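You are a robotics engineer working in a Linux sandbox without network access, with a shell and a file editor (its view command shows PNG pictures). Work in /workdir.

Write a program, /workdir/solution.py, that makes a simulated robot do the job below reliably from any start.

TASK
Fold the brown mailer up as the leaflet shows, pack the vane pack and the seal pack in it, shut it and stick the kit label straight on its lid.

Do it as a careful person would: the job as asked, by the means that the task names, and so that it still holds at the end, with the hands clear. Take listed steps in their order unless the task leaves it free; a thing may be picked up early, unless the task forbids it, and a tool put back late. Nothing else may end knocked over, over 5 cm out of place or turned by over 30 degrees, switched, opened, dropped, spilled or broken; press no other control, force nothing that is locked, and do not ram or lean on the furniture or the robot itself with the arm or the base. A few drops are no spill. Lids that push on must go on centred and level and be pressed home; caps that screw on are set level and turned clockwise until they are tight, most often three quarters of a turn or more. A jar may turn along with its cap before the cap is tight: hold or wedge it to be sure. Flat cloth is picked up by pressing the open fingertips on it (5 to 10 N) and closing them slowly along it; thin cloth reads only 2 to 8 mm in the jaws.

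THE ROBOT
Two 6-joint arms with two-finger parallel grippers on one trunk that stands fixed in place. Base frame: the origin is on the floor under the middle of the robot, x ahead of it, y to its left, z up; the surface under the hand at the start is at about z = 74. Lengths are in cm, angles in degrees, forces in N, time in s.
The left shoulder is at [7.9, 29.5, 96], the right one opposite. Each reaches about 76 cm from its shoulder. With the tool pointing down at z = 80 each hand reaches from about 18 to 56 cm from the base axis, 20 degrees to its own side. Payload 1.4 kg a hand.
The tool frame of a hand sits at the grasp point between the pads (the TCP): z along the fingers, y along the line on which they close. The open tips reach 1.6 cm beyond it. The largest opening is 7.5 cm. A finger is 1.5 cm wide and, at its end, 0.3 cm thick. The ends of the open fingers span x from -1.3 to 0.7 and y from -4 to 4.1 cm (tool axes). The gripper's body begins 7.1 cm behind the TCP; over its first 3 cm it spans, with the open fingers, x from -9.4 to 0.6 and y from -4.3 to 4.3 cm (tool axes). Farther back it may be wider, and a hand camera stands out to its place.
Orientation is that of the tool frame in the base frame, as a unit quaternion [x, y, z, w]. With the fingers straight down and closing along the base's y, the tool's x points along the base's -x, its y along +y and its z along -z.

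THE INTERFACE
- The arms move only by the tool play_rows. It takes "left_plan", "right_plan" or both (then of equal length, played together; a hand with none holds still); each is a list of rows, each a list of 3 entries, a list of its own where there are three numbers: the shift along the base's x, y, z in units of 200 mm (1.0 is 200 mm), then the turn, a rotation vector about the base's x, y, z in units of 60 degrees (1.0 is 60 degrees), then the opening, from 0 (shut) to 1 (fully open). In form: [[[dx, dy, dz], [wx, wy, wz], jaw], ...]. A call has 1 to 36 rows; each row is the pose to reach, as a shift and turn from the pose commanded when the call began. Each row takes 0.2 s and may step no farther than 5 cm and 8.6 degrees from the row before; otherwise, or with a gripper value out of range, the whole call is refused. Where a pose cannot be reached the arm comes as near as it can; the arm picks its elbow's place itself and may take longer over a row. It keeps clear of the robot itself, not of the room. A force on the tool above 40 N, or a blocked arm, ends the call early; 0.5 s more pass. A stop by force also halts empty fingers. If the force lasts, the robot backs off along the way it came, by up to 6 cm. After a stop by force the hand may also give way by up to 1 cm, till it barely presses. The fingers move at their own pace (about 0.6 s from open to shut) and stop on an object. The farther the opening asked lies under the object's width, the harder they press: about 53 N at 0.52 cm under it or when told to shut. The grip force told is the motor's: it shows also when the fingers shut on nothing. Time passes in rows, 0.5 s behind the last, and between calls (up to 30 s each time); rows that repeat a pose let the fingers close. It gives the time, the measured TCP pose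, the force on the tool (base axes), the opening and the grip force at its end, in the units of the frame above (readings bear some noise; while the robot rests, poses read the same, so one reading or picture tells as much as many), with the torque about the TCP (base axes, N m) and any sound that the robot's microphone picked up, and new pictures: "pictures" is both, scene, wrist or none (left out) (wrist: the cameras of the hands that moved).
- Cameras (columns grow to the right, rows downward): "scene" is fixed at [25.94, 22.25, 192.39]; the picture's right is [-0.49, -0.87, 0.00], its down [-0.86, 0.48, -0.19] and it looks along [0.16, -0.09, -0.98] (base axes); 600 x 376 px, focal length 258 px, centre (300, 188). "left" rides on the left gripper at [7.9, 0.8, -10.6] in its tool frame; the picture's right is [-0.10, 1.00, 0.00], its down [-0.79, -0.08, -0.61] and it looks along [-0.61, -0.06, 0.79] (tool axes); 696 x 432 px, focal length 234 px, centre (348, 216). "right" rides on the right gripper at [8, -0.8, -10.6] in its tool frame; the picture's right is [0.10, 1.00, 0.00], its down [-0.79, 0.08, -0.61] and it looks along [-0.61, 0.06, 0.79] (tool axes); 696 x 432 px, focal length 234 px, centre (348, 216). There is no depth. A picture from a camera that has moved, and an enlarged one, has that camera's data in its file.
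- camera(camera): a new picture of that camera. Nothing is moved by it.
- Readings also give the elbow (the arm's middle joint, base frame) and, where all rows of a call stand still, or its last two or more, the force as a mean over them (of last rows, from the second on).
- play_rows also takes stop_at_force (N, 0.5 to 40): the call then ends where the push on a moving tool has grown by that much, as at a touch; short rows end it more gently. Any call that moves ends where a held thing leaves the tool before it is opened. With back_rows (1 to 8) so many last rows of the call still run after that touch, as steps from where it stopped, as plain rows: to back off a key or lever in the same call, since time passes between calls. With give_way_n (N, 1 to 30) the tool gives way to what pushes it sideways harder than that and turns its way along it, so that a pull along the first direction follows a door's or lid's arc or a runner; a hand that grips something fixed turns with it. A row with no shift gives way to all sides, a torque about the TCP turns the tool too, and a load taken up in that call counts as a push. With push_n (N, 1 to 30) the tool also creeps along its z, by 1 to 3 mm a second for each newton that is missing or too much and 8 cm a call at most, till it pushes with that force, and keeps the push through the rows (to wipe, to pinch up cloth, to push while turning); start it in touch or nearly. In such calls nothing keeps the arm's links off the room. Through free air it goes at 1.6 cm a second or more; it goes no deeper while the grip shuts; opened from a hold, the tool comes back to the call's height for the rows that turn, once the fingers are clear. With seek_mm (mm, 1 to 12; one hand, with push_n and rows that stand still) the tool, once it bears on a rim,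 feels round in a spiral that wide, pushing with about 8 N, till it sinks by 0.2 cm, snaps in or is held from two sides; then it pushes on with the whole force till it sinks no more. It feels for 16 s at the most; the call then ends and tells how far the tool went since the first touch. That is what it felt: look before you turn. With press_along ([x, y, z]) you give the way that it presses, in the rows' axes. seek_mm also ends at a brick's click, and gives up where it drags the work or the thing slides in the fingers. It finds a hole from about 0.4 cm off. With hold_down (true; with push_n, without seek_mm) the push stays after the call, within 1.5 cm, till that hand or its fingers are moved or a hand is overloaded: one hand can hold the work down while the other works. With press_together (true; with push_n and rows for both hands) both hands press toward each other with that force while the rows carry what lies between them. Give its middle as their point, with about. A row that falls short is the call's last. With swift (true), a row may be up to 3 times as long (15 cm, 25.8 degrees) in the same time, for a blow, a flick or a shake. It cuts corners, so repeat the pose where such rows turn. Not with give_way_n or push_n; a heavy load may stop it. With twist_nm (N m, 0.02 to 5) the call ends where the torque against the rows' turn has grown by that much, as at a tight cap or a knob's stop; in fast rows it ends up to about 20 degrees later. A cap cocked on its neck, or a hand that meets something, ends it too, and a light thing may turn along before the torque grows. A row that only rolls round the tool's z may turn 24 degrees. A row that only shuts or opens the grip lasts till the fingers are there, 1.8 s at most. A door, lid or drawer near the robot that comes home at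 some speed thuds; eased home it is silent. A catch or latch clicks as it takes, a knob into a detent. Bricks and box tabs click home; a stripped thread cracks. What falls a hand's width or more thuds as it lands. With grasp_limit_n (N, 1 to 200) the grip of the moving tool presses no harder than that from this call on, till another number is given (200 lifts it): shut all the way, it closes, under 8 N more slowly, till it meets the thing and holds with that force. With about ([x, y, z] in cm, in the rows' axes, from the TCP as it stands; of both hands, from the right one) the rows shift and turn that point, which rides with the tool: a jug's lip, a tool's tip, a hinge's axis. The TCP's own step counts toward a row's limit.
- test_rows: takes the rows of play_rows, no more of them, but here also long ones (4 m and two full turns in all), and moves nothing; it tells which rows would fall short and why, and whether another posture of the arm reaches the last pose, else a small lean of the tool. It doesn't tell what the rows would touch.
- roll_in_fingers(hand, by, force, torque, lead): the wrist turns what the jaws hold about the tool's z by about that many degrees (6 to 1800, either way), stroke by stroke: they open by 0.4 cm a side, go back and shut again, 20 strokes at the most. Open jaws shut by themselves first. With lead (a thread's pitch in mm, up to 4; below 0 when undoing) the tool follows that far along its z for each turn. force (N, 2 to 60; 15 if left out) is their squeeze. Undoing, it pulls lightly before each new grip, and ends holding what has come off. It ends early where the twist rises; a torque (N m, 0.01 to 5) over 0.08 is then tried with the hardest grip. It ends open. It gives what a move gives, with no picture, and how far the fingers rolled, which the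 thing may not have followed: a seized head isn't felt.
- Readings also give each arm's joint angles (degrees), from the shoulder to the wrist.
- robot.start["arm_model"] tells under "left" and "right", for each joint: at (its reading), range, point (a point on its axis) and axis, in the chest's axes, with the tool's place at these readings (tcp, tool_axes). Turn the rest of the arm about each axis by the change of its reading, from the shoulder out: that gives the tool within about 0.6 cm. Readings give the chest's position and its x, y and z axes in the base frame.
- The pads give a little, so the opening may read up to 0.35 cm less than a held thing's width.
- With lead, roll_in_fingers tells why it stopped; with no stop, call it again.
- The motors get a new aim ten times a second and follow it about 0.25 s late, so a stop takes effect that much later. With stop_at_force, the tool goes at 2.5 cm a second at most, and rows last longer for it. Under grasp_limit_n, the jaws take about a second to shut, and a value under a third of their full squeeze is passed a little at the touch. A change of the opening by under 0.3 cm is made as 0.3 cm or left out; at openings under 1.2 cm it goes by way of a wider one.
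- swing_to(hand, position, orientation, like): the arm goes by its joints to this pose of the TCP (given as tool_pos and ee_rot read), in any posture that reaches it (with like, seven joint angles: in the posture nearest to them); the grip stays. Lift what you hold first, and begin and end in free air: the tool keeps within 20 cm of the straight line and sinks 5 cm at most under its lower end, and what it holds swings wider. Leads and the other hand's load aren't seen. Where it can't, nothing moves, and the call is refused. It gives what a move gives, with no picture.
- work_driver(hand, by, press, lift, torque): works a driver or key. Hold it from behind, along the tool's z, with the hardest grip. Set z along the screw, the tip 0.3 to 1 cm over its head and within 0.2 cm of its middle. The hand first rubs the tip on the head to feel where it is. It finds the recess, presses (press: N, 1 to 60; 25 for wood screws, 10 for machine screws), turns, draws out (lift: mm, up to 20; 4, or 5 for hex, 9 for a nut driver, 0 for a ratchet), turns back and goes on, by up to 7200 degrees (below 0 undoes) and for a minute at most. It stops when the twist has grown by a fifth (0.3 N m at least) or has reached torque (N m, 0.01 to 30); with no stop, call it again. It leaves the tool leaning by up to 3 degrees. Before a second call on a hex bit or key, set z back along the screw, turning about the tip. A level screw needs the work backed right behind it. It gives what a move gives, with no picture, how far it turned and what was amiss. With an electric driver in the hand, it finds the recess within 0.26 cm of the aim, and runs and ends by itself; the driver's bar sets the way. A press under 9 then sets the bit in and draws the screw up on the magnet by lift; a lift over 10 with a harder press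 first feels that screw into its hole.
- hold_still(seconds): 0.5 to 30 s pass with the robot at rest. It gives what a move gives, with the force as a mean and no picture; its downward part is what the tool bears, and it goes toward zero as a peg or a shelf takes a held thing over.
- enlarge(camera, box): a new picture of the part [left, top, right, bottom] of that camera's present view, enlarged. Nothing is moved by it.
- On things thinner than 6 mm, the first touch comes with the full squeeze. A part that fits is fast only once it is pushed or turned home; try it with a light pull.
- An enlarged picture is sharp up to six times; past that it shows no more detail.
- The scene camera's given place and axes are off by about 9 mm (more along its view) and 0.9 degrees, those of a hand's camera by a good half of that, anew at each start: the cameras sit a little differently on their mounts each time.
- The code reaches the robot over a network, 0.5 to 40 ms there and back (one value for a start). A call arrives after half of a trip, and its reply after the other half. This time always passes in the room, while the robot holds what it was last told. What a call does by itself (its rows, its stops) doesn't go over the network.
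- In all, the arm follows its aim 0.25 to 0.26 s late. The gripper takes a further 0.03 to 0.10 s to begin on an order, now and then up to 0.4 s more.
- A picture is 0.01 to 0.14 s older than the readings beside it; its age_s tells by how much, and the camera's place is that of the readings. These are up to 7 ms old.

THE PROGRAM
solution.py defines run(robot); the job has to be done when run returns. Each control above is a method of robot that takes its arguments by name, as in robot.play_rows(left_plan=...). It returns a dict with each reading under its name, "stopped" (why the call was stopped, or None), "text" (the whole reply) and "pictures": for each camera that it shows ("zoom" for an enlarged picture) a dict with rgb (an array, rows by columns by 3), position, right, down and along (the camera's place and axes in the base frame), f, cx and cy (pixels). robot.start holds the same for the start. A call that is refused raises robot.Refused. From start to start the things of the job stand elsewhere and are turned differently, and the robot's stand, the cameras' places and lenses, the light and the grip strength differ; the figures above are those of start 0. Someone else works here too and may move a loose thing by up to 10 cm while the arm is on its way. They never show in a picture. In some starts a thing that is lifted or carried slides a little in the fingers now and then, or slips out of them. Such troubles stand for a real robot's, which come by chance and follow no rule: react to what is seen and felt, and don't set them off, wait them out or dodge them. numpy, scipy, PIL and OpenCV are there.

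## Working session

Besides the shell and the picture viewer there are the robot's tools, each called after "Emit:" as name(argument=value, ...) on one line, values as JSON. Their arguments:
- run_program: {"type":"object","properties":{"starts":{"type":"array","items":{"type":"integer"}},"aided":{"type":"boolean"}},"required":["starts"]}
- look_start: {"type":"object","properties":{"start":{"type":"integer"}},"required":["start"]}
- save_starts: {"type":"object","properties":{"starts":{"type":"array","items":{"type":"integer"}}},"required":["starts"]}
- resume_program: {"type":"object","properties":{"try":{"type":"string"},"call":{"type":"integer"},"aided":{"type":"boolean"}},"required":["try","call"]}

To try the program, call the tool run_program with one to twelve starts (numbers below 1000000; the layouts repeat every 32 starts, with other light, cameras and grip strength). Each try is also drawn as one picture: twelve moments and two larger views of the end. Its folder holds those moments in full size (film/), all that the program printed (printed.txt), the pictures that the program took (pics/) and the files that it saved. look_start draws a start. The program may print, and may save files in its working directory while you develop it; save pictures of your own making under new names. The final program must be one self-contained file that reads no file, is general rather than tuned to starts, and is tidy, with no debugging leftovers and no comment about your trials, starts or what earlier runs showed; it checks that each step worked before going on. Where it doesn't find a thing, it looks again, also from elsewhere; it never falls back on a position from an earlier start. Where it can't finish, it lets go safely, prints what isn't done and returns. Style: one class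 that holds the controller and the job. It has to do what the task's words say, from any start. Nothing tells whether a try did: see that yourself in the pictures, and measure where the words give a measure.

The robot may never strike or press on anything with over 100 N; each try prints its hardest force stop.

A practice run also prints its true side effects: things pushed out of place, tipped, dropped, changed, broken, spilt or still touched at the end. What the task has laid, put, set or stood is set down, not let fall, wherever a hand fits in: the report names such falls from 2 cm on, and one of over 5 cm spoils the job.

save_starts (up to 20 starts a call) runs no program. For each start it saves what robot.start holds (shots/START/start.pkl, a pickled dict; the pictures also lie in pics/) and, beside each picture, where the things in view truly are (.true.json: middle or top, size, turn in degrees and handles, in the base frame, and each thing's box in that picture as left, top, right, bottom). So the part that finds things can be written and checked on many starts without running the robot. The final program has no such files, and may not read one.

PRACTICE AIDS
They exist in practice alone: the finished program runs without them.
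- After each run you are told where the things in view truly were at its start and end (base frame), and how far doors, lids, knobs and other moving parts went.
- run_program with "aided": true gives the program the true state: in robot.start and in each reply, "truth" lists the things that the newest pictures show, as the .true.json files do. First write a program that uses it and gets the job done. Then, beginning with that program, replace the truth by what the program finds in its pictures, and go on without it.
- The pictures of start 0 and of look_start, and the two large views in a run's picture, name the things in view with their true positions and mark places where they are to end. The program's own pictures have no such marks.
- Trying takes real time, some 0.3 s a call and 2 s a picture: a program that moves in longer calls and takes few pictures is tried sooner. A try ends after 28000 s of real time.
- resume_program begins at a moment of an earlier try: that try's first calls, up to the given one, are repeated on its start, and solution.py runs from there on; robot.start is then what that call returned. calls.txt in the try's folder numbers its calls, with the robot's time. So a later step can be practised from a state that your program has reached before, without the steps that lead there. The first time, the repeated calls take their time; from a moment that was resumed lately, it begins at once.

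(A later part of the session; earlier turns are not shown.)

```bash
cd /workdir && cat src/b_motion.py
```

```text
    # ------------------------------------------------------------------ kinematics

    def forward(self, hand, joints):
        """The TCP and tool axes of a posture, and a point and the axis of each joint."""
        swivel = turn(z=joints[0])
        upper, fore, link = (swivel @ turn(y=pitch) for pitch in np.cumsum(joints[1:4]))
        shoulder = self.mount[hand] + swivel @ SHOULDER
        elbow = shoulder + upper @ UPPER_ARM
        wrist = elbow + fore @ FOREARM
        centre = wrist + link @ WRIST
        axes = link @ turn(x=joints[4]) @ turn(z=joints[5])
        pivots = np.array([self.mount[hand], shoulder, elbow, wrist, centre, centre])
        spindles = np.array([UP, swivel[:, 1], swivel[:, 1], swivel[:, 1], link[:, 0], axes[:, 2]])
        return centre + axes @ GRIPPER, axes, pivots, spindles

    def inverse(self, hand, point, axes):
        """The posture that puts the tool at a pose; the arm is stretched if that is too far."""
        centre = point - axes @ GRIPPER - self.mount[hand]
        swivel = heading(centre)
        local = turn(z=-swivel) @ axes
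        pitch = heading((local[2, 2], local[0, 2])) % 360
        swing = -np.degrees(np.arcsin(np.clip(local[1, 2], -1, 1)))
        roll = heading((turn(y=pitch) @ turn(x=swing)).T @ local[:, 0])
        wrist = np.array([centre[2], np.hypot(*centre[:2]) - SHOULDER[0]]) - polar(pitch, WRIST[2])
        upper, fore = np.linalg.norm(UPPER_ARM), np.linalg.norm(FOREARM)
        bend = np.degrees(np.arccos(np.clip((wrist @ wrist - upper ** 2 - fore ** 2) / (2 * upper * fore), -1, 1)))
        shoulder = heading(wrist) - heading(polar(bend, fore) + (upper, 0))
        elbow = bend - heading((FOREARM[2], FOREARM[0]))
        return np.array([swivel, shoulder, elbow, pitch - shoulder - elbow, swing, roll])

    def base_shift(self, hand):
        """The shift of an arm's base that goes with its estimated joint offsets."""
        offsets, shift = self.model[hand][:6], self.model[hand][6:9]
        return shift + self.forward(hand, USUAL_POSTURE)[0] - self.forward(hand, USUAL_POSTURE + offsets)[0]

    def true_pose(self, hand, point, axes):
        """Where the tool truly is when the motors read this pose."""
        point, axes = self.forward(hand, self.inverse(hand, point, axes) + self.model[hand][:6])[:2]
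        return point + self.base_shift(hand), axes

    def posture(self, hand, pose):
        """The joint aims that put the tool truly at a pose while the fingertip exerts its force."""
        joints = self.inverse(hand, pose.point - self.base_shift(hand), pose.axes)
        point, axes, pivots, spindles = self.forward(hand, joints)
        levers = np.cross(spindles, point + FINGER_END * axes[:, 2] - pivots)
        give = levers @ pose.force / 100 / STIFFNESS
        return joints - self.model[hand][:6] + np.degrees(give) / max(np.linalg.norm(give @ levers) / LONGEST_LEAD, 1)

    def margin(self, hand, pose):
        """How many degrees the nearest joint stays off its limit at a pose; below 0 is out of reach."""
        joints = self.posture(hand, pose)
        return min((joints - JOINT_LOW).min(), (JOINT_HIGH - joints).min())

    def balls(self, hand, pose):
        """The centres and radii of balls that enclose a hand, its wrist motor and its forearm at a pose."""
        spread = np.array([0, pose.jaw * JAW_SPAN / 2, 0, 0])
        balls = np.vstack([FINGER_BALLS + spread, FINGER_BALLS - spread, HAND_BALLS])
        pivots, spindles = self.forward(hand, self.inverse(hand, pose.point, pose.axes))[2:]
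        motor, forearm = pivots[4] - 6.3 * spindles[4], np.linspace(pivots[3], pivots[2], 4)[:3]
        return np.vstack([pose.point + balls[:, :3] @ pose.axes.T, motor, forearm]), np.r_[balls[:, 3], 3.8, [4.5] * 3]

    @staticmethod
    def gap(first, second):
        """The room between two sets of balls."""
        return (np.linalg.norm(first[0][:, None] - second[0], axis=2) - first[1][:, None] - second[1]).min()

    def ease(self, hand, pose, card=None):
        """How well a pose can be taken, in cm: the least of its joint margin / 3 and its room to other things.

        `card` is a tree of points of the mailer that the hand has to keep clear of, too.
        """
        centres, radii = self.balls(hand, pose)
        room = np.minimum(self.room_at(centres), self.room_at(centres + np.clip(pose.force * (0.4, 0.4, 0), -2, 2)))
        if card is not None:
            room = np.minimum(room, card.query(centres)[0])
        return min(self.margin(hand, pose) / 3, (room - radii).min())

    # ------------------------------------------------------------------ readings and poses

    def read_pose(self, hand):
        return (np.array(self.readings[hand + '_tool_pos'], float),
                Rotation.from_quat(self.readings[hand + '_ee_rot']).as_matrix())

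    def opening(self, hand):
        return self.readings[hand + '_grip_width']

    def fingertip(self, hand):
        """The true place of the point midway between the ends of the fingers."""
        point, axes = self.true_pose(hand, *self.read_pose(hand))
        return point + FINGER_END * axes[:, 2]

    def box_frame(self):
        x, y, yaw = self.model['box']
        return np.array([x, y, TABLE]), turn(z=yaw)

    def in_box(self, point):
        origin, axes = self.box_frame()
        return (point - origin) @ axes

    @staticmethod
    def pose(tip, axes, jaw=0.0, force=(0, 0, 0), on=(0, 0)):
        """The pose that brings the point `on` (tool x, y) at the fingers' end to `tip`."""
        return Pose(np.asarray(tip, float) - axes @ (*on, FINGER_END), axes, jaw, np.asarray(force, float))

    @staticmethod
    def tip_of(pose):
        return pose.point + FINGER_END * pose.axes[:, 2]

    def box_pose(self, tip, roll=0.0, lean=(0, 0), jaw=0.0, force=(0, 0, 0), on=(0, 0)):
        """A pose given in the box's axes."""
        origin, axes = self.box_frame()
        return self.pose(origin + axes @ tip, axes @ tool_axes(roll, lean), jaw, axes @ force, on)

    def carried(self, pose, box):
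        """The pose that lies as this one does to the box, once the box is at (x, y, yaw)."""
        origin, axes = self.box_frame()
        spin = turn(z=box[2]) @ axes.T
        return Pose((*box[:2], TABLE) + spin @ (pose.point - origin), spin @ pose.axes, pose.jaw, spin @ pose.force)

    @staticmethod
    def shifted(pose, shift):
        """The pose moved by a shift, and exerting no force."""
        return pose._replace(point=pose.point + shift, force=np.zeros(3))

    @staticmethod
    def between(start, end, share):
        """The pose that lies a share of the way from one pose to another."""
        point, _, jaw, force = (first + share * (last - first) for first, last in zip(start, end))
        return Pose(point, turn(*share * turn_of(end.axes @ start.axes.T)) @ start.axes, jaw, force)

    # ------------------------------------------------------------------ motion

    def move(self, step=3.0, dwell=0, **paths):
        """Lead one or both hands along straight lines through lists of poses, `step` cm a row at most."""
        paths = {hand: [path] if isinstance(path, Pose) else path for hand, path in paths.items()}
        if self.rehearsal is not None:
            self.rehearsal += [(hand, pose) for hand, path in paths.items() for pose in path]
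            self.goal.update({hand: path[-1] for hand, path in paths.items()})
            return
        rows = {hand: [self.goal[hand]] for hand in paths}
        for index in range(max(map(len, paths.values()))):
            legs = {hand: (rows[hand][-1], path[min(index, len(path) - 1)]) for hand, path in paths.items()}
            count = max(max(np.linalg.norm(end.point - start.point) / step,
                            np.linalg.norm(turn_of(end.axes @ start.axes.T)) / min(7.0, 3 + 3 * step),
                            np.linalg.norm(end.force - start.force) / (3 + 4 * step),
                            1) for start, end in legs.values())
            for share in np.linspace(0, 1, int(np.ceil(count - 1e-6)) + 1)[1:]:
                for hand, leg in legs.items():
                    rows[hand].append(self.between(*leg, share))
        self.play({hand: poses[1:] + poses[-1:] * dwell for hand, poses in rows.items()})

    def play(self, rows, **options):
        """Send true poses to the motors, in as many calls as they need."""
        if min(self.margin(hand, poses[-1]) for hand, poses in rows.items()) < -4:
            raise RuntimeError('a pose is out of reach')
        aims = {hand: [self.motor_aim(hand, pose) for pose in poses] for hand, poses in rows.items()}
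        while any(aims.values()):
            aims = self.spaced(aims)
            plans = {hand: [[((point - self.sent[hand][0]) / 20).tolist(),
                             (turn_of(axes @ self.sent[hand][1].T) / 60).tolist(), float(np.clip(jaw, 0, 1))]
                            for point, axes, jaw in aims[hand][:36]] for hand in aims}
            count = min(next((index for index, row in enumerate(plan) if np.linalg.norm(row[1]) > 2.7), len(plan))
                        for plan in plans.values())
            self.take(self.robot.play_rows(**{hand + '_plan': plan[:count] for hand, plan in plans.items()}, **options))
            stop, short = self.readings['stopped'], re.search(r'out of reach.*?row (\d+)', self.readings['text'])
            self.sent.update({hand: aims[hand][int(short[1]) - 1 if short else count - 1][:2] for hand in aims})
            if stop:
                self.sent = {hand: self.read_pose(hand) for hand in HANDS}
            self.adrift |= bool(stop or short)
            if stop and 'left the tool' in stop:
                count = max(int(re.search(r'row (\d+)', stop)[1]) - 1, 0)
            elif stop or short:
                self.goal = {hand: Pose(*self.true_pose(hand, *self.read_pose(hand)), self.goal[hand].jaw, np.zeros(3))
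                             for hand in HANDS}
                raise RuntimeError('a move has been ' + ('stopped' if stop else 'out of reach'))
            aims = {hand: aims[hand][count:] for hand in aims}
        self.goal.update({hand: poses[-1] for hand, poses in rows.items()})

    def motor_aim(self, hand, pose):
        """What to command next for a pose: each joint is led by its friction, in the way that it moves."""
        joints = self.posture(hand, pose) + self.sag[hand]
        self.slack[hand] = np.clip(self.slack[hand] + 2 * (joints - self.aim[hand]), -FRICTION, FRICTION)
        self.aim[hand] = joints
        return *self.forward(hand, np.clip(joints + self.slack[hand], JOINT_LOW, JOINT_HIGH))[:2], pose.jaw

    def trim(self, *hands):
        """In free air, make up for what the joints' readings still lack."""
        if self.rehearsal is not None:
            return
        self.wait(0.5)
        for hand in hands:
            lack = self.posture(hand, self.goal[hand]) - self.inverse(hand, *self.read_pose(hand))
            self.sag[hand] = np.clip(self.sag[hand] + lack, -1, 1)
        self.move(dwell=1, **{hand: self.goal[hand] for hand in hands})

    def spaced(self, aims):
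        """The same aims, with rows put in wherever one would step too far."""
        rows = {hand: [(*self.sent[hand], self.goal[hand].jaw)] for hand in aims}
        for ends in zip(*aims.values()):
            legs = [(rows[hand][-1], end, turn_of(end[1] @ rows[hand][-1][1].T)) for hand, end in zip(aims, ends)]
            count = 1 + int(max(max(np.linalg.norm(end[0] - start[0]) / 4.8, np.linalg.norm(swing) / 8.3)
                                for start, end, swing in legs))
            for share in np.arange(1, count + 1) / count:
                for hand, (start, end, swing) in zip(aims, legs):
                    rows[hand].append((start[0] + share * (end[0] - start[0]),
                                       turn(*share * swing) @ start[1], end[2]))
        return {hand: poses[1:] for hand, poses in rows.items()}

    def wait(self, seconds):
        if self.rehearsal is None:
            self.take(self.robot.hold_still(seconds=seconds))

    def take(self, reply):
        """Keep the readings of a reply, and count the clicks that it tells of."""
        self.readings = reply
        self.clicks += sum(line.count('click') for line in reply['text'].splitlines() if line.startswith('heard'))

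    def route(self, hand, start, end, other, load=0.0):
        """The cost and the poses of the best way through free air; `other` is the other hand's balls.

        The way runs by the joints between places over or behind its two ends. `load` is the radius of a held thing.
        """
        def retreats(pose):
            shifts = [UP * height for height in (4, 10, 18, 27)] + [-pose.axes[:, 2] * way for way in (6, 14)]
            return [self.shifted(pose, shift) for shift in shifts]

        card = KDTree(self.card_points())
        stops = [start, end, self.home(hand)] + retreats(start) + retreats(end)
        postures = [np.clip(self.inverse(hand, *stop[:2]), JOINT_LOW + 3, JOINT_HIGH - 3) for stop in stops]

        def leg(first, last):
            count = 1 + int(max(np.linalg.norm(stops[last].point - stops[first].point) / 3.5,
                                np.abs(postures[last] - postures[first]).max() / 12))
            jaw = max(start.jaw, end.jaw) if first and last != 1 else stops[int(first > 0)].jaw
            return [Pose(*self.forward(hand, joints)[:2], jaw, np.zeros(3))
                    for joints in np.linspace(postures[first], postures[last], count + 1)[1:]]

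        def toll(pose):
            centres, radii = self.balls(hand, pose)
            centres, radii = np.vstack([centres, pose.point]), np.r_[radii, load]
            room = np.minimum.reduce([self.room_at(centres), card.query(centres)[0], centres[:, 2] - TABLE + 1.5])
            return 1 + max(3 - min((room - radii).min(), self.gap((centres, radii), other) - 3), 0) ** 3

        costs = np.array([[np.linalg.norm(last.point - first.point) / 4 + 1 for last in stops] for first in stops])
        legs = {}
        while True:
            lengths, before = dijkstra(costs, indices=0, return_predecessors=True)
            way = [1]
            while way[0]:
                way.insert(0, before[way[0]])
            pairs = list(zip(way, way[1:]))
            if all(pair in legs for pair in pairs):
                path = [start] + [pose for pair in pairs for pose in legs[pair]][:-1]
                return lengths[1], path[1:] + [self.between(path[-1], end, share) for share in (0.55, 0.85, 1)]
            for pair in set(pairs) - set(legs):
                legs[pair] = leg(*pair)
                costs[pair] = 1 + sum(map(toll, legs[pair]))

    def travel(self, load=0.0, **ends):
        """Bring one or both hands to poses in free air, clear of each other and of all things."""
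        if self.rehearsal is not None:
            self.move(**ends)
            return
        options = []
        for order in dict.fromkeys((tuple(ends), tuple(ends)[::-1])):
            places, paths, total = dict(self.goal), {}, 0
            for hand in order:
                other = OTHER[hand]
                cost, paths[hand] = self.route(hand, places[hand], ends[hand], self.balls(other, places[other]), load)
                places[hand], total = ends[hand], total + cost
            options.append((total, paths))
        paths = min(options, key=lambda option: option[0])[1]
        self.sag.update({hand: np.zeros(6) for hand in ends})
        gaps = [self.gap(*(self.balls(hand, ([self.goal[hand]] + paths.get(hand, []))[:count + 1][-1]) for hand in HANDS))
                for count in range(1 + max(map(len, paths.values())))]
        if min(gaps) >= min(gaps[0], gaps[-1], 6):
            self.move(step=4.5, **paths)
        else:
            for hand, path in paths.items():
                self.move(step=4.5, **{hand: path})

    def home(self, hand):
        """The pose in which a hand is out of the scene camera's view of the work, and sees it from the side."""
        return self.pose((29, 42 * SIDE[hand], TABLE + 21), tool_axes(0, (-18, 27 * SIDE[hand])), self.goal[hand].jaw)

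    def park(self, *hands):
        self.travel(**{hand: self.home(hand) for hand in hands or HANDS})

    def withdraw(self, hand, distance):
        """Draw a hand back along its fingers."""
        pose = self.goal[hand]
        self.move(step=2, **{hand: [self.shifted(pose, 0), self.shifted(pose, -distance * pose.axes[:, 2])]})

    def check(self, condition, trouble):
        """Break off the present step unless a condition holds."""
        if not condition and self.rehearsal is None:
            raise RuntimeError(trouble)

    def pinch(self, hand, name):
        """Shut the jaws on a panel."""
        self.move(dwell=4, **{hand: self.goal[hand]._replace(jaw=0.0)})
        self.note('pinch ' + name, hand, cam=None)
        self.check(0.1 < self.opening(hand) < 1, f'the jaws have missed the {name}')
```

```bash
cd /workdir && cat src/c_vision.py src/d_things.py
```

```text
    # ------------------------------------------------------------------ cameras

    def picture(self, camera, around=None, width=60.0):
        """A new picture; with `around`, an enlarged one of the scene that spans `width` cm about that point."""
        if camera in HANDS:
            self.wait(0.5)
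        if around is None:
            return self.prepared(camera, self.robot.camera(camera=camera)['pictures'][camera])
        picture = self.overview = self.overview or self.picture('scene')
        size = np.array(picture['rgb'].shape[1::-1])
        (middle,), (depth,) = self.project(picture, [around])
        half = size / 2 * np.clip(picture['f'] * width / depth / size[1], 1 / 6, 1)
        middle = np.clip(middle, half, size - half)
        reply = self.robot.enlarge(camera=camera, box=[int(round(v)) for v in (*middle - half, *middle + half)])
        return self.prepared(camera, reply['pictures']['zoom'])

    def prepared(self, camera, picture):
        """The picture with what the fits need: its source, the hand's reading, and how brown it is."""
        colour = cv2.GaussianBlur(picture['rgb'].astype(np.float32), (0, 0), 0.8)
        return dict(picture, camera=camera, colour=colour, light=colour.mean(2),
                    brown=colour[..., 0] - self.table_tint * colour[..., 2],
                    hand=self.read_pose(camera) if camera in HANDS else None)

    def camera_pose(self, picture):
        """The corrected place and axes (right, down, along) of the camera that took a picture."""
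        place = np.array(picture['position'], float)
        axes = np.column_stack([picture['right'], picture['down'], picture['along']])
        error = self.model[picture['camera']][-6:]
        if picture['hand']:
            read_point, read_axes = picture['hand']
            point, true_axes = self.true_pose(picture['camera'], read_point, read_axes)
            place, axes = point + true_axes @ read_axes.T @ (place - read_point), true_axes @ read_axes.T @ axes
        return place + axes @ error[:3], axes @ turn(*error[3:] + self.model.get(picture.get('tilt'), 0))

    def project(self, picture, points, camera=None):
        """The pixels and depths of points."""
        place, axes = camera or self.camera_pose(picture)
        local = (np.asarray(points, float) - place) @ axes
        depth = local[..., 2]
        return local[..., :2] / np.maximum(depth, 0.5)[..., None] * picture['f'] + (picture['cx'], picture['cy']), depth

    @staticmethod
    def sample(image, pixels):
        return map_coordinates(image, [pixels[..., 1] - 0.5, pixels[..., 0] - 0.5], order=1, mode='nearest')

    def top_view(self, picture, corner, size, scale, height=0.0):
        """The picture laid on a plane: rows run along x and columns along y, `scale` to the cm.

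        `height` is that of a level plane over the table, or a function of x and y.
        """
        x, y = np.meshgrid(*(corner[i] + np.arange(int(size[i] * scale)) / scale for i in (0, 1)), indexing='ij')
        z = height(x, y) if callable(height) else np.full_like(x, height)
        pixels, depth = self.project(picture, np.stack([x, y, TABLE + z], -1))
        pixels = np.where(depth[..., None] > 1, pixels - 0.5, -9).astype(np.float32)
        return cv2.remap(picture['colour'], pixels[..., 0], pixels[..., 1], cv2.INTER_LINEAR)

    # ------------------------------------------------------------------ the model of the mailer

    @staticmethod
    def edge_samples():
        """Points along the edges of all panels, with the edges' directions and the panels' numbers."""
        points, directions, owners = [], [], []
        for number, panel in enumerate(PANELS.values()):
            corners = np.array([(x, y, 0.0) for x, y in panel.outline])
            for start, end in zip(corners, np.roll(corners, -1, 0)):
                length = np.linalg.norm(end - start)
                for along in np.arange(0.4, length - 0.3, 0.6):
                    points.append(start + (end - start) * along / length)
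                    directions.append((end - start) / length)
                    owners.append(number)
        return np.array(points), np.array(directions), np.array(owners)

    @staticmethod
    def surface_samples():
        """Points all over the panels, with the panels' numbers."""
        grid = np.stack(np.meshgrid(np.arange(-23.2, 23.3, 1.16), np.arange(-12.4, 30.4, 1.18)), -1).reshape(-1, 2)
        samples = [(x, y, CARD / 2, number) for number, panel in enumerate(PANELS.values()) for x, y in grid
                   if cv2.pointPolygonTest(np.float32(panel.outline), (x, y), False) >= 0]
        return np.array(samples)[:, :3], np.array(samples)[:, 3].astype(int)

    def panel_frames(self):
        """For each panel the rotation and the shift that take it from the flat blank to its place."""
        frames = {}
        for name, panel in PANELS.items():
            if panel.parent is None:
                frames[name] = self.box_frame()[::-1]
                continue
            axes, shift = frames[panel.parent]
            fold = turn(*self.model[name][0] * np.array([panel.outward[1], -panel.outward[0], 0]))
            crease = np.array([*panel.crease, CARD / 2])
            frames[name] = axes @ fold, shift + axes @ (crease - fold @ crease)
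        return np.array([frame[0] for frame in frames.values()]), np.array([frame[1] for frame in frames.values()])

    @staticmethod
    def placed(frames, points, owners):
        return np.einsum('nij,nj->ni', frames[0][owners], points) + frames[1][owners]

    def faces(self):
        """Points round both faces of each panel, in the base frame."""
        axes, shifts = self.panel_frames()
        return (RIMS @ axes.transpose(0, 2, 1) + shifts[:, None]).reshape(-1, *RIMS.shape[2:])

    def silhouette(self, picture, camera=None):
        """The part of a picture that the model covers."""
        mask = np.zeros(picture['light'].shape, np.uint8)
        pixels, depths = self.project(picture, self.faces(), camera)
        for rim, ahead in zip(np.round((pixels - 0.5) * 8).astype(np.int32), depths > 1):
            if ahead.any():
                cv2.fillPoly(mask, [rim[ahead]], 1, shift=3)
        return mask

    def outline_matches(self, picture, reach):
        """Points of the model's silhouette, each with the nearest edge from brown to not brown within `reach` cm."""
        points, directions, owners = self.edges
        frames, camera, mask = self.panel_frames(), self.camera_pose(picture), self.silhouette(picture)
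        under, over, ahead = (self.project(picture, self.placed(frames, points + shift, owners), camera)
                              for shift in (0, CARD * UP, 0.05 * directions))
        normal = (ahead[0] - under[0])[:, ::-1] * (1, -1)
        normal /= np.linalg.norm(normal, axis=1, keepdims=True) + 1e-9
        middle, thick = (under[0] + over[0]) / 2, ((over[0] - under[0]) * normal).sum(1)
        probe = normal * (2.5 + np.abs(thick) / 2)[:, None]
        outward = self.sample(mask, middle - probe).astype(int) - self.sample(mask, middle + probe)
        size = np.array(mask.shape[::-1])
        keep = (outward != 0) & (under[1] > 2) & (middle > 4).all(1) & (middle < size - 4).all(1)
        upper = (thick * outward > 0)[keep, None]
        normal, depth = (normal * outward[:, None])[keep], under[1][keep]
        pixels = np.where(upper, over[0][keep], under[0][keep])
        scale = picture['f'] / depth
        steps = np.linspace(-1, 1, 41) * np.clip(reach * scale, 2.5, 60)[:, None]
        line = pixels[:, None] + steps[..., None] * normal[:, None]
        gap = normal[:, None] * np.maximum(1.5, steps[:, -1:] / 12)[..., None]
        inside, outside = self.sample(picture['brown'], line - gap), self.sample(picture['brown'], line + gap)
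        light = self.sample(picture['light'], line + 2 * gap)
        drop = (inside - outside) * (outside < 0.6 * inside) * (light > 0.3 * np.median(picture['light']))
        best = (drop * (1 - 0.4 * np.linspace(-1, 1, 41) ** 2)).argmax(1)
        peak = drop[np.arange(len(best)), best]
        weight = np.maximum(drop - 0.6 * peak[:, None], 0) * (np.abs(np.arange(41) - best[:, None]) < 12) + 1e-9
        offset = (weight * steps).sum(1) / weight.sum(1)
        found = peak > 9
        return dict(points=(points[keep] + upper * CARD * UP)[found], owners=owners[keep][found],
                    seen=(pixels + offset[:, None] * normal)[found], normal=normal[found], scale=scale[found])

    def fit(self, pictures, free, reaches):
        """Adjust the parts of the model named in `free`, each with its spread, to the outlines in the pictures."""
        spread = np.concatenate([np.broadcast_to(value, self.model[name].shape) for name, value in free.items()])
        prior = np.concatenate([self.model[name] for name in free])
        cuts = np.cumsum([len(self.model[name]) for name in free])[:-1]

        def misses(change):
            self.model.update(zip(free, np.split(prior + change * spread, cuts)))
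            frames = self.panel_frames()
            return np.concatenate([
                ((self.project(picture, self.placed(frames, match['points'], match['owners']))[0] - match['seen'])
                 * match['normal']).sum(1) / match['scale'] for picture, match in zip(pictures, matches)])

        change = np.zeros(len(prior))
        for reach in reaches:
            matches = [self.outline_matches(picture, reach) for picture in pictures]
            miss = misses(change)
            slopes = np.column_stack([misses(change + nudge) - miss for nudge in 1e-3 * np.eye(len(prior))]) / 1e-3
            step = np.zeros(len(prior))
            for tolerance in reach * np.array([0.6, 0.4, 0.3, 0.2, 0.2, 0.2]):
                weight = (1 + ((miss + slopes @ step) / tolerance) ** 2) ** -1.5 / (0.25 + 0.3 * reach) ** 2
                step = -np.linalg.solve(slopes.T @ (slopes * weight[:, None]) + np.eye(len(prior)),
                                        slopes.T @ (weight * miss) + change)
            change += step
            misses(change)

    def search_box(self, picture, yaws):
        """Put the model, folded as it is, where it covers the brown of a scene picture best; return the share."""
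        corner, size = np.array([-10, -70]), (110, 140)
        votes = self.votes(self.top_view(picture, corner, size, 1))
        camera, (x, y, _) = self.camera_pose(picture)[0], self.model['box']
        results = []
        for yaw in yaws:
            self.model['box'] = np.array([x, y, yaw])
            mask = np.zeros((73, 73), np.uint8)
            for corners in self.faces():
                shadow = camera + (corners - camera) * (camera[2] - TABLE) / (camera[2] - corners[:, 2:])
                cv2.fillPoly(mask, [np.round((shadow[:, 1::-1] - (y, x) + 36) * 8).astype(np.int32)], 1, shift=3)
            template = 2.0 * mask - cv2.dilate(mask, np.ones((5, 5), np.uint8))
            scores = cv2.matchTemplate(np.pad(votes, 36), template.astype(np.float32), cv2.TM_CCORR)
            best = np.unravel_index(scores.argmax(), scores.shape)
            results.append((scores.max() / np.abs(template).sum(), *(corner + best), yaw))
        share, *box = max(results)
        self.model['box'] = np.array(box, float)
        return share

    def find_blank(self):
        """Find the flat blank, and return a scene picture of it."""
        picture = self.picture('scene')
        view = self.top_view(picture, (24, -50), (44, 110), 1).reshape(-1, 3)
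        view = view[view.mean(1) > np.median(view.mean(1))]
        self.table_tint = float(np.median(view[:, 0] / view[:, 2]))
        self.check(any(self.search_box(self.picture(camera), range(-180, 180, 4)) > 0.45 for camera in ('scene', *HANDS)),
                   'the blank is not to be seen')
        picture = self.picture('scene', self.box_frame()[0] + self.box_frame()[1] @ (0, 7, 0), 62)
        self.fit([picture], {'box': (3, 3, 5)}, (2.5, 1.2, 0.6))
        return picture

    def calibrate(self):
        """Estimate the errors of both arms and all cameras from pictures of the blank; return whether it lay still."""
        arm = np.r_[1, 1.5, 2, 4, 2, 2, [0.7] * 3, [0.4] * 3, [0.4] * 3]
        free = {'box': 3, 'scene': np.r_[0.6, 0.6, 1.0, [0.6] * 3], 'left': arm, 'right': arm}
        self.model.update(box=np.array([40.0, 0, 0]), scene=np.zeros(6), left=np.zeros(15), right=np.zeros(15))
        pictures = [self.find_blank()]
        middle = self.box_frame()[0] + self.box_frame()[1] @ (0, 5, 0)
        x, y = np.clip(middle[:2], (34, -6), (40, 6))
        for ahead, aside, height, roll, lean in ((-6, 17, 24, -25, (0, 0)), (-3, 13, 14, -85, (0, 0)),
                                                 (0, 12, 13, 0, (0, 40)), (4, 13, 13, -20, (-30, 10)),
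                                                 (-2, 13, 14, 45, (0, 0)), (0, 22, 13, -60, (10, -15))):
            self.travel(**{hand: self.pose((x + ahead, y + side * aside, TABLE + height),
                                           tool_axes(side * roll, (lean[0], side * lean[1])), 1.0)
                           for hand, side in SIDE.items()})
            pictures += [self.picture(hand) for hand in HANDS]
            if len(pictures) == 3:
                self.fit(pictures, free, (5, 4, 3, 2, 1, 0.5))
        self.fit(pictures, free, (2, 1.2, 0.8, 0.5, 0.3))
        self.park()
        self.fit(pictures[:1], {'box': (2, 2, 5)}, (1.0, 0.5))
        before = self.model['box']
        self.locate(self.picture('scene', middle, 62))
        return np.linalg.norm((self.model['box'] - before) * (1, 1, 0.3)) < 0.6

    def votes(self, colour):
        """1 where an image is brown, -1 where it is clearly not, and 0 where it is too dark to tell."""
        light = colour.mean(2)
        brown = colour[..., 0] - self.table_tint * colour[..., 2] > 0.16 * light + 3
        return np.where(brown, 1, -1.0 * (light > 0.5 * np.median(light))).astype(np.float32)

    def pixels_per_cm(self, picture):
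        return picture['f'] / np.linalg.norm(self.camera_pose(picture)[0] - self.box_frame()[0] - 5 * UP)

    def judge(self, pictures):
        """A function that tells how many cm2 more of brown than of other things the model covers in the pictures."""
        views = []
        for picture in pictures:
            votes, scale = self.votes(picture['colour']), self.pixels_per_cm(picture)
            doubt = np.ones((2 * round((0.7 if picture['hand'] else 0.3) * scale) + 1,) * 2, np.uint8)
            sure = cv2.erode(votes, doubt) == cv2.dilate(votes, doubt)
            views.append((picture, self.camera_pose(picture), votes * sure / np.float32(scale ** 2)))
        return lambda: sum(cv2.mean(votes, mask)[0] * cv2.countNonZero(mask) for votes, mask in
                           ((votes, self.silhouette(picture, camera)) for picture, camera, votes in views))

    def search_panels(self, agreement):
        """Turn the loose panel that explains the pictures clearly better at another angle; return whether one does."""
        options = [(agreement() + 4, '', 0)]
        for name in (name for name, spread in self.spread.items() if spread > 1):
            old = self.angle(name)
            for angle in (angle for angle in range(-50, 131, 10) if abs(angle - old) > 7):
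                self.model[name][0] = angle
                if self.faces()[..., 2].min() > TABLE - 0.7:
                    options.append((agreement() - 0.06 * abs(angle - old), name, angle))
            self.model[name][0] = old
        _, name, angle = max(options)
        if name:
            print('scan', name, self.angle(name).round(), angle, round(max(options)[0] - options[0][0], 1))  # debug
            self.creased(name, angle)
        return bool(name)

    def locate(self, picture):
        """Fit the box's place to a scene picture, also if it is far from where it should be."""
        agreement, options = self.judge([picture]), []
        for bonus in (8, 0):
            if not bonus:
                self.search_box(picture, self.model['box'][2] + np.arange(-48, 49, 4))
            self.fit([picture], {'box': (2, 2, 5)}, (2.5, 1.2, 0.6))
            options.append((agreement() + bonus, *self.model['box']))
        self.model['box'] = np.array(max(options)[1:])

    def look(self):
        """Park the hands, and find from above and from both sides where the mailer is and how it is folded."""
        if self.rehearsal is not None:
            return
        self.park()
        middle = self.box_frame()[0]
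        pictures = [self.picture('scene', middle, 66)]
        pictures += [dict(self.picture(hand), tilt=hand + ' parked') for hand in HANDS]
        print('drift', self.adrift, *[np.r_[self.inverse(h, *self.read_pose(h)) - self.aim[h], 9, self.read_pose(h)[0] - self.forward(h, self.aim[h])[0]] for h in HANDS])  # debug
        self.adrift = False
        free = {'box': (2, 2, 5), 'left parked': 0.4, 'right parked': 0.4}
        for _ in range(5):
            self.locate(pictures[0])
            self.fit(pictures, self.spread | free, (1.5, 1.0, 0.5, 0.3))
            if not self.search_panels(self.judge(pictures)):
                break
        self.last_look = middle, (self.votes(pictures[0]['colour']) > 0) | self.silhouette(pictures[0])
        self.pictures = pictures  # debug

    def has_moved(self):
        """Whether brown shows where there was none at the last look; each look is compared only once."""
        if self.rehearsal is not None or not self.last_look:
            return False
        (middle, brown), self.last_look = self.last_look, None
        picture = self.picture('scene', middle, 66)
        scale = self.pixels_per_cm(picture)
        stray = (self.votes(picture['colour']) > 0) & (distance_transform_edt(brown == 0) > 0.6 * scale)
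        stray = cv2.morphologyEx(stray.astype(np.uint8), cv2.MORPH_OPEN, np.ones((3, 3), np.uint8))
        print('stray', round(stray.sum() / scale ** 2, 1))  # debug
        return stray.sum() > 8 * scale ** 2

    def approach(self, **ends):
        """Travel to poses at the mailer, and make sure that it is still where it was."""
        self.travel(**ends)
        self.check(not self.has_moved(), 'the mailer has been moved')

    # ------------------------------------------------------------------ the other things

    def find_rectangle(self, picture, around, span, size, shade):
        """The (x, y, yaw) of the rectangle whose four edges show best in a `shade` of the picture, and how well.

        `size` is its length, width and height over the table; `span` is the side of the square searched.
        """
        middle, yaws = np.array(around[:2], float), np.arange(0, 180, 5)
        for scale, side in ((2.5, span + size[0]), (10, 1.3 * size[0] + 2)):
            corner = middle - side / 2
            view = shade(self.top_view(picture, corner, (side, side), scale, size[2]))
            view = cv2.morphologyEx(view, cv2.MORPH_CLOSE, np.ones((2 * int(0.25 * scale) + 3,) * 2, np.uint8))
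            view = cv2.GaussianBlur(view, (0, 0), max(0.8, 0.12 * scale))
            slopes = np.stack(np.gradient(view), -1) * scale
            slopes /= np.hypot(np.linalg.norm(slopes, axis=2, keepdims=True), 0.25)
            half = int(0.7 * size[0] * scale)
            results = []
            for yaw in yaws:
                edges = []
                for quarter in range(4):
                    normal, along = polar(yaw + 90 * quarter), polar(yaw + 90 * quarter + 90)
                    ends = [half + scale * (normal * size[quarter % 2] / 2 + along * end * size[1 - quarter % 2])
                            for end in (-0.42, 0.42)]
                    line = np.zeros((2 * half + 1,) * 2, np.uint8)
                    cv2.line(line, *(np.round(end[::-1] * 16).astype(int) for end in ends), 255, 1, cv2.LINE_AA, 4)
                    inward = -slopes @ normal - 0.5 * np.abs(slopes @ along)
                    edges.append(cv2.filter2D(inward, -1, line / line.sum()))
                scores = (np.min(edges, 0) + np.mean(edges, 0)) / 2
                best = np.unravel_index(scores.argmax(), scores.shape)
                results.append((scores.max(), *(corner + np.array(best) / scale), yaw))
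            score, x, y, yaw = max(results)
            middle, yaws = np.array([x, y]), yaw + np.arange(-5, 5.1, 0.5)
        return np.array([x, y, yaw]), score

    @staticmethod
    def whiteness(view):
        return np.log(view[..., 0] + 20)

    @staticmethod
    def blueness(view):
        return np.clip((view[..., 2] - view[..., 0]) / 150, 0.1, None)

    def spot(self, name, picture, around, span):
        """Note where a pack or the label lies, if it shows in the picture; return whether it does."""
        shade = self.blueness if name == 'vane pack' else self.whiteness
        place, score = self.find_rectangle(picture, around, span, PACKS.get(name, LABEL), shade)
        if score < 0.5:
            return False
        if name == 'label':
            view = self.top_view(picture, place[:2] - 11, (22, 22), 1, LABEL[2]).mean(2)
            dark = np.argwhere(view < 0.4 * np.percentile(view, 90)) - 11
            if len(dark) < 30:
                return False
            place[2] = wrap(place[2] + 180 * (dark.mean(0) @ polar(place[2]) < 0))
        self.things[name] = place
        self.map_room()
        return True

    def find(self, name):
        """Find a pack or the label: from above, and if need be with a hand's camera from several places."""
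        hand = 'right' if name == 'label' else 'left'
        side = SIDE[hand]
        middle = np.array([44, 28 * side, TABLE])
        if self.spot(name, self.picture('scene', middle, 76), middle, 66):
            return
        for x, y, roll in ((27, 22, 20), (29, 46, -20), (40, 28, 0), (30, 34, 60)):
            self.travel(**{hand: self.pose((x, y * side, TABLE + 24), tool_axes(roll * side), 1.0)})
            if any(self.spot(name, picture, middle, 66)
                   for picture in (self.picture('scene', middle, 76), self.picture(hand))):
                return
        raise RuntimeError(f'the {name} is not to be seen')

    def find_backdrop(self):
        """Mark what stands along the back of the table: all that lies behind the first edge seen there."""
        picture = self.picture('scene')
        masked = dict(picture, colour=self.silhouette(picture).astype(np.float32))
        view, known = (self.top_view(source, ROOM_CORNER, ROOM_SIZE, 1) for source in (picture, masked))
        edges = np.linalg.norm(np.gradient(view, axis=0), axis=2) > 0.07 * np.median(view)
        cells = np.moveaxis(np.indices(ROOM_SIZE[:2]), 0, -1) + ROOM_CORNER[:2]
        edges &= (distance_transform_edt(known < 0.5) > 2.5) & (cells[..., 0] > 56)
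        for name, place in self.things.items():
            middle = place[:2] + polar(place[2], 3.3 * (name == 'label'))
            edges &= np.linalg.norm(cells - middle, axis=2) > (7 if name in PACKS else 13)
        edges = cv2.morphologyEx(edges.astype(np.uint8), cv2.MORPH_OPEN, np.ones((1, 3), np.uint8))
        self.backdrop = (np.cumsum(edges, 0) > 0) & (np.abs(cells[..., 1]) < 45)
        self.map_room()

    def map_room(self):
        """Work out, for each cubic centimetre over the table, how far it is from all but the mailer."""
        cells = np.moveaxis(np.indices(ROOM_SIZE), 0, -1) + (*ROOM_CORNER[:2], 0)
        x, y, z = np.moveaxis(cells, -1, 0)
        taken = self.backdrop[..., None] | ((x <= 7) & (np.abs(y) <= 42) & (z <= 25)) | ((x <= 17) & (np.abs(y) <= 42) & (z >= 6) & (z <= 17))
        for name, place in self.things.items():
            local = (cells - (*place[:2], 0)) @ turn(z=place[2])
            blocks = [(0, PACKS[name])] if name in PACKS else [(0, LABEL), (3.3, FEEDER)]
            for ahead, size in blocks:
                taken |= (np.abs(local - (ahead, 0, 0)) <= np.array(size) * (0.5, 0.5, 1) + 0.3).all(-1)
        self.room = distance_transform_edt(~taken) - distance_transform_edt(taken)

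    def room_at(self, points):
        return map_coordinates(self.room, np.moveaxis(points - ROOM_CORNER, -1, 0), order=1, mode='nearest')

    def survey(self):
        """Find all things on the table."""
        self.park()
        self.check(any(self.calibrate() for _ in range(4)), 'the blank does not lie still')
        for name in (*PACKS, 'label'):
            self.find(name)
        self.find_backdrop()

    def forget(self, name):
        """Take a thing off the map of the room, and return where it lay."""
        place = self.things.pop(name)
        self.map_room()
        return place
```

```bash
cd /workdir && cat src/e_slide.py src/f_packs.py
```

```text
    # ------------------------------------------------------------------ sliding the mailer

    def angle(self, name):
        return self.model[name][0]

    def card_points(self):
        """Points all over the mailer as it stands."""
        return self.placed(self.panel_frames(), *self.surface)

    def card_room(self, boxes):
        """How far the mailer would be from other things at each of an array of places (x, y, yaw)."""
        local = self.in_box(self.placed(self.panel_frames(), self.edges[0][::3], self.edges[2][::3]))
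        flat = (boxes[..., 0] + 1j * boxes[..., 1])[..., None] + \
            np.exp(1j * np.radians(boxes[..., 2:])) * (local[:, 0] + 1j * local[:, 1])
        return self.room_at(np.stack([flat.real, flat.imag, np.broadcast_to(local[:, 2] + TABLE, flat.shape)], -1)).min(-1)

    def next_stop(self, goal):
        """The end of the next straight slide on the best way for the mailer to a goal."""
        pitch, middle = np.array([2, 2, 7.5]), np.array([8, 16, 0])
        cells = np.moveaxis(np.indices((17, 33, 48)), 0, -1)
        boxes = goal + (cells - middle) * pitch
        remote = np.maximum(np.abs(boxes[..., :2] - (39, 0)) - (5, 9), 0).sum(-1)
        toll = 1 + 6 * np.maximum(2.5 - self.card_room(boxes), 0) ** 2 + (remote / 5) ** 2
        to_go = np.full(toll.shape, np.inf)
        to_go[tuple(middle)] = 0
        cross = np.abs(np.indices((3, 3, 3)) - 1).sum(0) <= 1
        for _ in range(90):
            to_go = np.minimum(to_go, toll + minimum_filter(to_go, footprint=cross, mode='wrap'))
        moves = boxes - self.model['box']
        moves[..., 2] = wrap(moves[..., 2])
        near = np.abs(moves[..., 2]) <= 55
        start = (self.model['box'] - goal) / pitch + middle
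        line = start + np.linspace(0.1, 1, 12)[:, None, None] * moves[near] / pitch
        effort = map_coordinates(toll, np.moveaxis(line, -1, 0), order=1, mode='grid-wrap').mean(0)
        return self.model['box'] + moves[near][(to_go[near] + (effort - 0.6) * np.abs(moves[near] / pitch).sum(1)).argmin()]

    def press_poses(self, hand, box):
        """For spots on the flat card, the easiest way to press there while the box goes to a place.

        Each is (ease, the pose now, the pose at the end).
        """
        origin, axes = self.box_frame()
        height = CARD if self.angle('back') < 12 else LID_TOP
        spots = FLAT_SPOTS[:2 if height > CARD else -2 if self.angle('front') > 8 else None]
        options = []
        for (x, y), way in product(spots, (-1, 1)):
            tip, ways = origin + axes @ (x * way, y, height), []
            home = heading(self.mount[hand] - tip)
            for roll, aside, lean in ((0, -25, 20), (0, -10, 34), (-35, -10, 34), (0, -60, 25), (-35, 30, 25), (35, 30, 25)):
                first = self.pose(tip, tool_axes(roll * SIDE[hand], polar(home + aside * SIDE[hand], lean)))
                shift = self.tip_of(self.carried(first, box)) - tip
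                last = self.pose(tip + shift, first.axes, force=6 * shift / (np.linalg.norm(shift) + 0.1))
                ease = min(self.ease(hand, first), self.ease(hand, last), 2 - 0.01 * len(ways))
                ways.append((ease, first, last))
            options.append(max(ways, key=lambda way: way[0]))
        return options

    def press_pair(self, box):
        """The best two poses, left and right, in which to slide the mailer to a place, and their ease."""
        options = [[(ease, first, [self.balls(hand, pose) for pose in (first, last)])
                    for ease, first, last in self.press_poses(hand, box)] for hand in HANDS]
        pairs = []
        for left_ease, left, left_balls in options[0]:
            for right_ease, right, right_balls in options[1]:
                ease = min(left_ease, right_ease, *(self.gap(*balls) - 1 for balls in zip(left_balls, right_balls)))
                merit = (ease + 3 * min(ease - 0.8, 0) + 0.2 * min(np.linalg.norm(left.point - right.point), 29)
                         - 0.1 * np.linalg.norm((left.point + right.point) / 2 - self.box_frame()[0]))
                pairs.append((merit, dict(left=left, right=right), ease))
        return max(pairs, key=lambda pair: pair[0])[1:]

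    def slide(self, goal):
        """Press a fingertip of each hand on the mailer and slide it straight to a place, or part of the way."""
        for share in (1, 0.65, 0.35):
            box = self.model['box'] + share * (goal - self.model['box'])
            firsts, ease = self.press_pair(box)
            if ease > 0.5:
                break
        self.check(ease > -1, 'the mailer is out of reach')
        self.approach(**{hand: self.shifted(first, 2 * UP) for hand, first in firsts.items()})
        stops, paths = np.linspace(self.model['box'], box, 9), {}
        for hand, first in firsts.items():
            tips = np.array([self.tip_of(self.carried(first, stop)) for stop in stops])
            ways = np.gradient(tips, axis=0)
            ways /= np.maximum(np.linalg.norm(ways, axis=1, keepdims=True), 0.1)
            paths[hand] = [self.pose(tip, first.axes, force=5.5 * way - 6 * UP) for tip, way in zip(tips, ways)]
        self.move(step=0.6, **{hand: first._replace(force=-6 * UP) for hand, first in firsts.items()})
        self.move(step=1.2, dwell=1, **paths)
        for _ in range(3):
            lacks = {hand: (self.tip_of(path[-1]) - self.fingertip(hand)) * (1, 1, 0) for hand, path in paths.items()}
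            print('lacks', *[v[:2] for v in lacks.values()])  # debug
            if max(map(np.linalg.norm, lacks.values())) < 0.5:
                break
            self.move(step=0.6, dwell=1, **{hand: self.goal[hand]._replace(point=self.goal[hand].point + lack.clip(-1, 1))
                                            for hand, lack in lacks.items()})
        self.move(step=1.2, **{hand: [path[-1]._replace(force=-3 * UP), self.shifted(path[-1], 2 * UP)]
                               for hand, path in paths.items()})
        self.model['box'] = box

    def on_panel(self, name, point):
        """Where a point of the flat blank is now, and the axes of its panel."""
        axes, shift = (frames[list(PANELS).index(name)] for frames in self.panel_frames())
        return shift + axes @ point, axes

    def carry(self, goal):
        """Pinch the upright front wall, or else the flap, and take the mailer to a place, or as far as the hand gets."""
        start, stops = self.model['box'], []
        while len(stops) < 12 and np.linalg.norm(wrap(goal - self.model['box'])) > 1:
            stop = self.next_stop(goal)
            stops += list(np.linspace(self.model['box'], stop, 4)[1:])
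            self.model['box'] = stop
        self.model['box'] = start
        name, spots, way = ('front', (-3, 3), -1) if self.angle('front') > 70 else ('flap', (0,), 1)
        options = []
        for hand, x, roll, lean in product(HANDS, spots, (0, 180), (0, -25, 25)):
            tip, axes = self.on_panel(name, (x, 27.2 if way > 0 else -9.8, CARD / 2))
            grip = self.pose(tip, axes @ turn(z=lean) @ turn(x=90 * way) @ turn(z=roll), 0.7)
            over = self.shifted(grip, -4.5 * grip.axes[:, 2])
            path = [self.shifted(self.carried(grip, stop), 0.7 * UP)._replace(jaw=0.0) for stop in stops]
            eases = np.minimum.accumulate([self.ease(hand, pose) for pose in [over, grip] + path])
            count = (eases[2:] > 1).sum()
            options.append((count + 0.1 * min(eases[count + 1], 5), hand, over, grip, path[:count]))
        _, hand, over, grip, path = max(options, key=lambda option: option[0])
        if not path:
            raise RuntimeError('the mailer is out of reach')
        self.approach(**{hand: over, OTHER[hand]: self.home(OTHER[hand])})
        self.move(**{hand: grip})
        self.pinch(hand, name)
        self.move(step=1.5, dwell=2, **{hand: [self.shifted(self.goal[hand], 0.7 * UP)] + path + [self.shifted(path[-1], -0.7 * UP)]})
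        self.model['box'] = stops[len(path) - 1]
        self.move(dwell=2, **{hand: self.goal[hand]._replace(jaw=0.7)})
        self.withdraw(hand, 4.5)

    def rehearse(self, moves):
        """The (hand, pose) pairs that a function would lead the hands through, without moving them."""
        state, self.rehearsal = deepcopy((self.goal, self.model, self.spread)), []
        moves()
        poses, self.rehearsal = self.rehearsal, None
        self.goal, self.model, self.spread = state
        return poses

    def arrange(self, moves, usual):
        """Slide the mailer to a place near the usual one where it has room and some moves can be made."""
        usual = np.array(usual, float)
        ease_at = self.rater(moves, usual)
        goal = self.model['box']
        best = ease_at(goal) if abs(wrap(goal[2] - usual[2])) < 22 else -9
        print('here', goal, round(best, 1))  # debug
        if best > 1:
            return
        shifts = np.stack(np.meshgrid(range(-8, 9, 2), range(-10, 25, 2), range(-18, 19, 6)), -1).reshape(-1, 3)
        for place in usual + shifts[np.linalg.norm(shifts * (1, 0.8, 0.4), axis=1).argsort()]:
            ease = ease_at(place, best + 0.3)
            if ease > best + 0.3:
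                goal, best = place, ease
            if best > 2:
                break
        print('place', goal, round(best, 1))  # debug
        for count in range(9):
            miss = np.linalg.norm(np.r_[goal[:2] - self.model['box'][:2], 0.35 * wrap(goal[2] - self.model['box'][2])])
            if miss < 1 + 0.8 * count and ease_at(self.model['box']) > min(1, best - 0.5) - 0.1 * count:
                return
            if self.angle('back') < 12 or self.angle('lid') > 80:
                self.slide(self.next_stop(goal))
            else:
                self.carry(goal)
            self.look()
        raise RuntimeError('the mailer does not follow the fingers')

    def creased(self, name, angle, spread=8.0):
        """Note the angle at which a panel has been left, and how far it may be off."""
        self.model[name][0], self.spread[name] = angle, spread

    def rater(self, moves, usual):
        """A function that tells with what ease some moves can be made at a place; it gives up below `least`."""
        here, self.model['box'] = self.model['box'], usual
        poses = [(hand, self.carried(pose, (0, 0, 0))) for hand, pose in self.rehearse(moves)]
        self.model['box'] = here

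        def ease_at(box, least=-9):
            ease, spin = self.card_room(box) - 0.5, turn(z=box[2])
            for index, (hand, pose) in enumerate(poses):
                if ease <= least:
                    poses.insert(0, poses.pop(max(index - 1, 0)))
                    break
                placed = Pose(spin @ pose.point + (*box[:2], 0), spin @ pose.axes, pose.jaw, spin @ pose.force)
                ease = min(ease, self.ease(hand, placed))
            return ease
        return ease_at

    # ------------------------------------------------------------------ the packs

    def pack_pose(self, place, lean, height=0.0):
        """The left hand's pose, open across the width of a pack that lies at (x, y, yaw)."""
        return self.pose((*place[:2], TABLE + height + 0.5), turn(z=place[2]) @ tool_axes(0, lean), 1.0)

    def pull_nearer(self, name, place):
        """Draw a pack toward the left arm with a fingertip on its top."""
        tip = np.array([*place[:2], TABLE + PACKS[name][2]])
        home = heading(self.mount['left'] - tip)
        axes, pull = tool_axes(home + 180, polar(home, 38)), np.r_[polar(home, 8), 0]
        self.travel(left=self.pose(tip + 2 * UP, axes))
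        self.move(step=0.7, left=[self.pose(tip + shift, axes, force=-6 * UP) for shift in (0, pull)]
                  + [self.pose(tip + pull + 3 * UP, axes)])

    def pick_pack(self, name, leans):
        """Grip a pack with one of the leans, the easiest; return that lean."""
        for _ in range(6):
            if name not in self.things:
                self.park('left')
                self.find(name)
            place = self.forget(name)
            grips = [(place + (0, 0, flip), lean) for lean in leans for flip in (0, 180)]
            eases = [min(self.margin('left', self.pack_pose(*grip, height)) for height in (0, 7)) for grip in grips]
            place, lean = grips[np.argmax(np.minimum(eases, 12))]
            if max(eases) < 2:
                self.pull_nearer(name, place)
                continue
            self.travel(left=self.pack_pose(place, lean, 7))
            self.trim('left')
            if not self.spot(name, self.picture('left'), place, 24):
                continue
            miss = self.things[name] - place
            miss[2] = wrap(miss[2], 180)
            if np.linalg.norm(miss * (1, 1, 0.2)) > 3:
                continue
            self.forget(name)
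            grip = self.pack_pose(place + miss, lean)
            self.move(step=1.5, left=[self.shifted(grip, 3 * UP), grip])
            self.move(dwell=4, left=grip._replace(jaw=0.0))
            self.note('gripped', 'left', cam=None)
            if self.holds(name):
                self.put_back = partial(self.set_pack_down, name, grip, 4)
                return lean
            self.move(dwell=2, left=grip)
            self.move(left=self.shifted(grip, 7 * UP))
        raise RuntimeError(f'the {name} cannot be gripped')

    def holds(self, name):
        return abs(self.opening('left') - PACKS[name][1]) < 0.6

    def set_pack_down(self, name, pose, over):
        """Carry the gripped pack to some height over a pose, set it straight down and let go."""
        pose = pose._replace(jaw=0.0)
        for stage in (partial(self.move, 2, left=self.shifted(self.goal['left'], 4 * UP)),
                      partial(self.travel, 4.0, left=self.shifted(pose, over * UP)),
                      partial(self.move, 1.5, left=self.shifted(pose, 2 * UP)),
                      partial(self.move, 0.6, left=self.shifted(pose, -0.1 * UP))):
            self.check(self.holds(name), f'the {name} has slipped out of the jaws')
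            stage()
        loose = pose._replace(jaw=(PACKS[name][1] + 1.2) / JAW_SPAN)
        self.move(dwell=3, left=loose)
        self.put_back = None
        self.move(step=2, left=self.shifted(loose, (over + 2) * UP))

    def put_aside(self, name):
        """Put a pack out of the way, so that the blank has room to be turned."""
        lean = self.pick_pack(name, [(along, across) for across in (0, -8, 8) for along in (0, -15, 15, -30, 30)])
        places = [np.array([x, 54.0, 0]) for x in range(28, 46, 2)]
        place = max(places, key=lambda place: min(self.room_at(np.array([[*place[:2], TABLE]]))[0], 7.5))
        self.set_pack_down(name, self.pack_pose(place, lean), 5)
        self.spot(name, self.picture('left'), place, 24)

    def is_aside(self, name):
        return name in self.things and self.things[name][1] > 50

    def packed_at(self, name):
        """Where (box x) a pack lies in the mailer, or None; seen from above, all else in there is brown."""
        origin, axes = self.box_frame()
        picture = self.picture('scene', origin, 30)
        cells = np.stack(np.meshgrid(np.arange(-8.6, 8.7, 0.2), np.arange(-5.5, 5.6, 0.2), 2.0), -1).reshape(-1, 3)
        pixels = self.project(picture, origin + cells @ axes.T)[0]
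        light = self.sample(picture['light'], pixels)
        tint = self.sample(picture['brown'], pixels) / (light + 10)
        found = tint < -0.3 if name == 'vane pack' else (np.abs(tint) < 0.12) & (light > np.median(light))
        print('packed', name, found.sum() * 0.04, cells[found].mean(0) if found.any() else None)  # debug
        return float(np.median(cells[found, 0])) if found.sum() * 0.2 ** 2 > 10 else None

    def pack(self, name):
        """Lay a pack on the bottom of the mailer, beside the other one; the hand leans away from the lid."""
        def pose():
            origin, axes = self.box_frame()
            return self.pack_pose((*(origin + axes @ (x, -0.3, 0))[:2], self.model['box'][2] + 90), lean, height)

        other, lean = self.packed_at(next(other for other in PACKS if other != name)), (-27, 0)
        x = 3.6 if other is None else -3 * np.sign(other)
        height = CARD + (1.8 if other is not None and abs(other) < 2.2 else 0)
        self.arrange(lambda: self.move(left=[self.shifted(pose(), 11 * UP), pose()]), FRONT_PLACE)
        self.pick_pack(name, [lean])
        self.check(not self.has_moved(), 'the mailer has been moved')
        self.set_pack_down(name, pose(), 9)
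```

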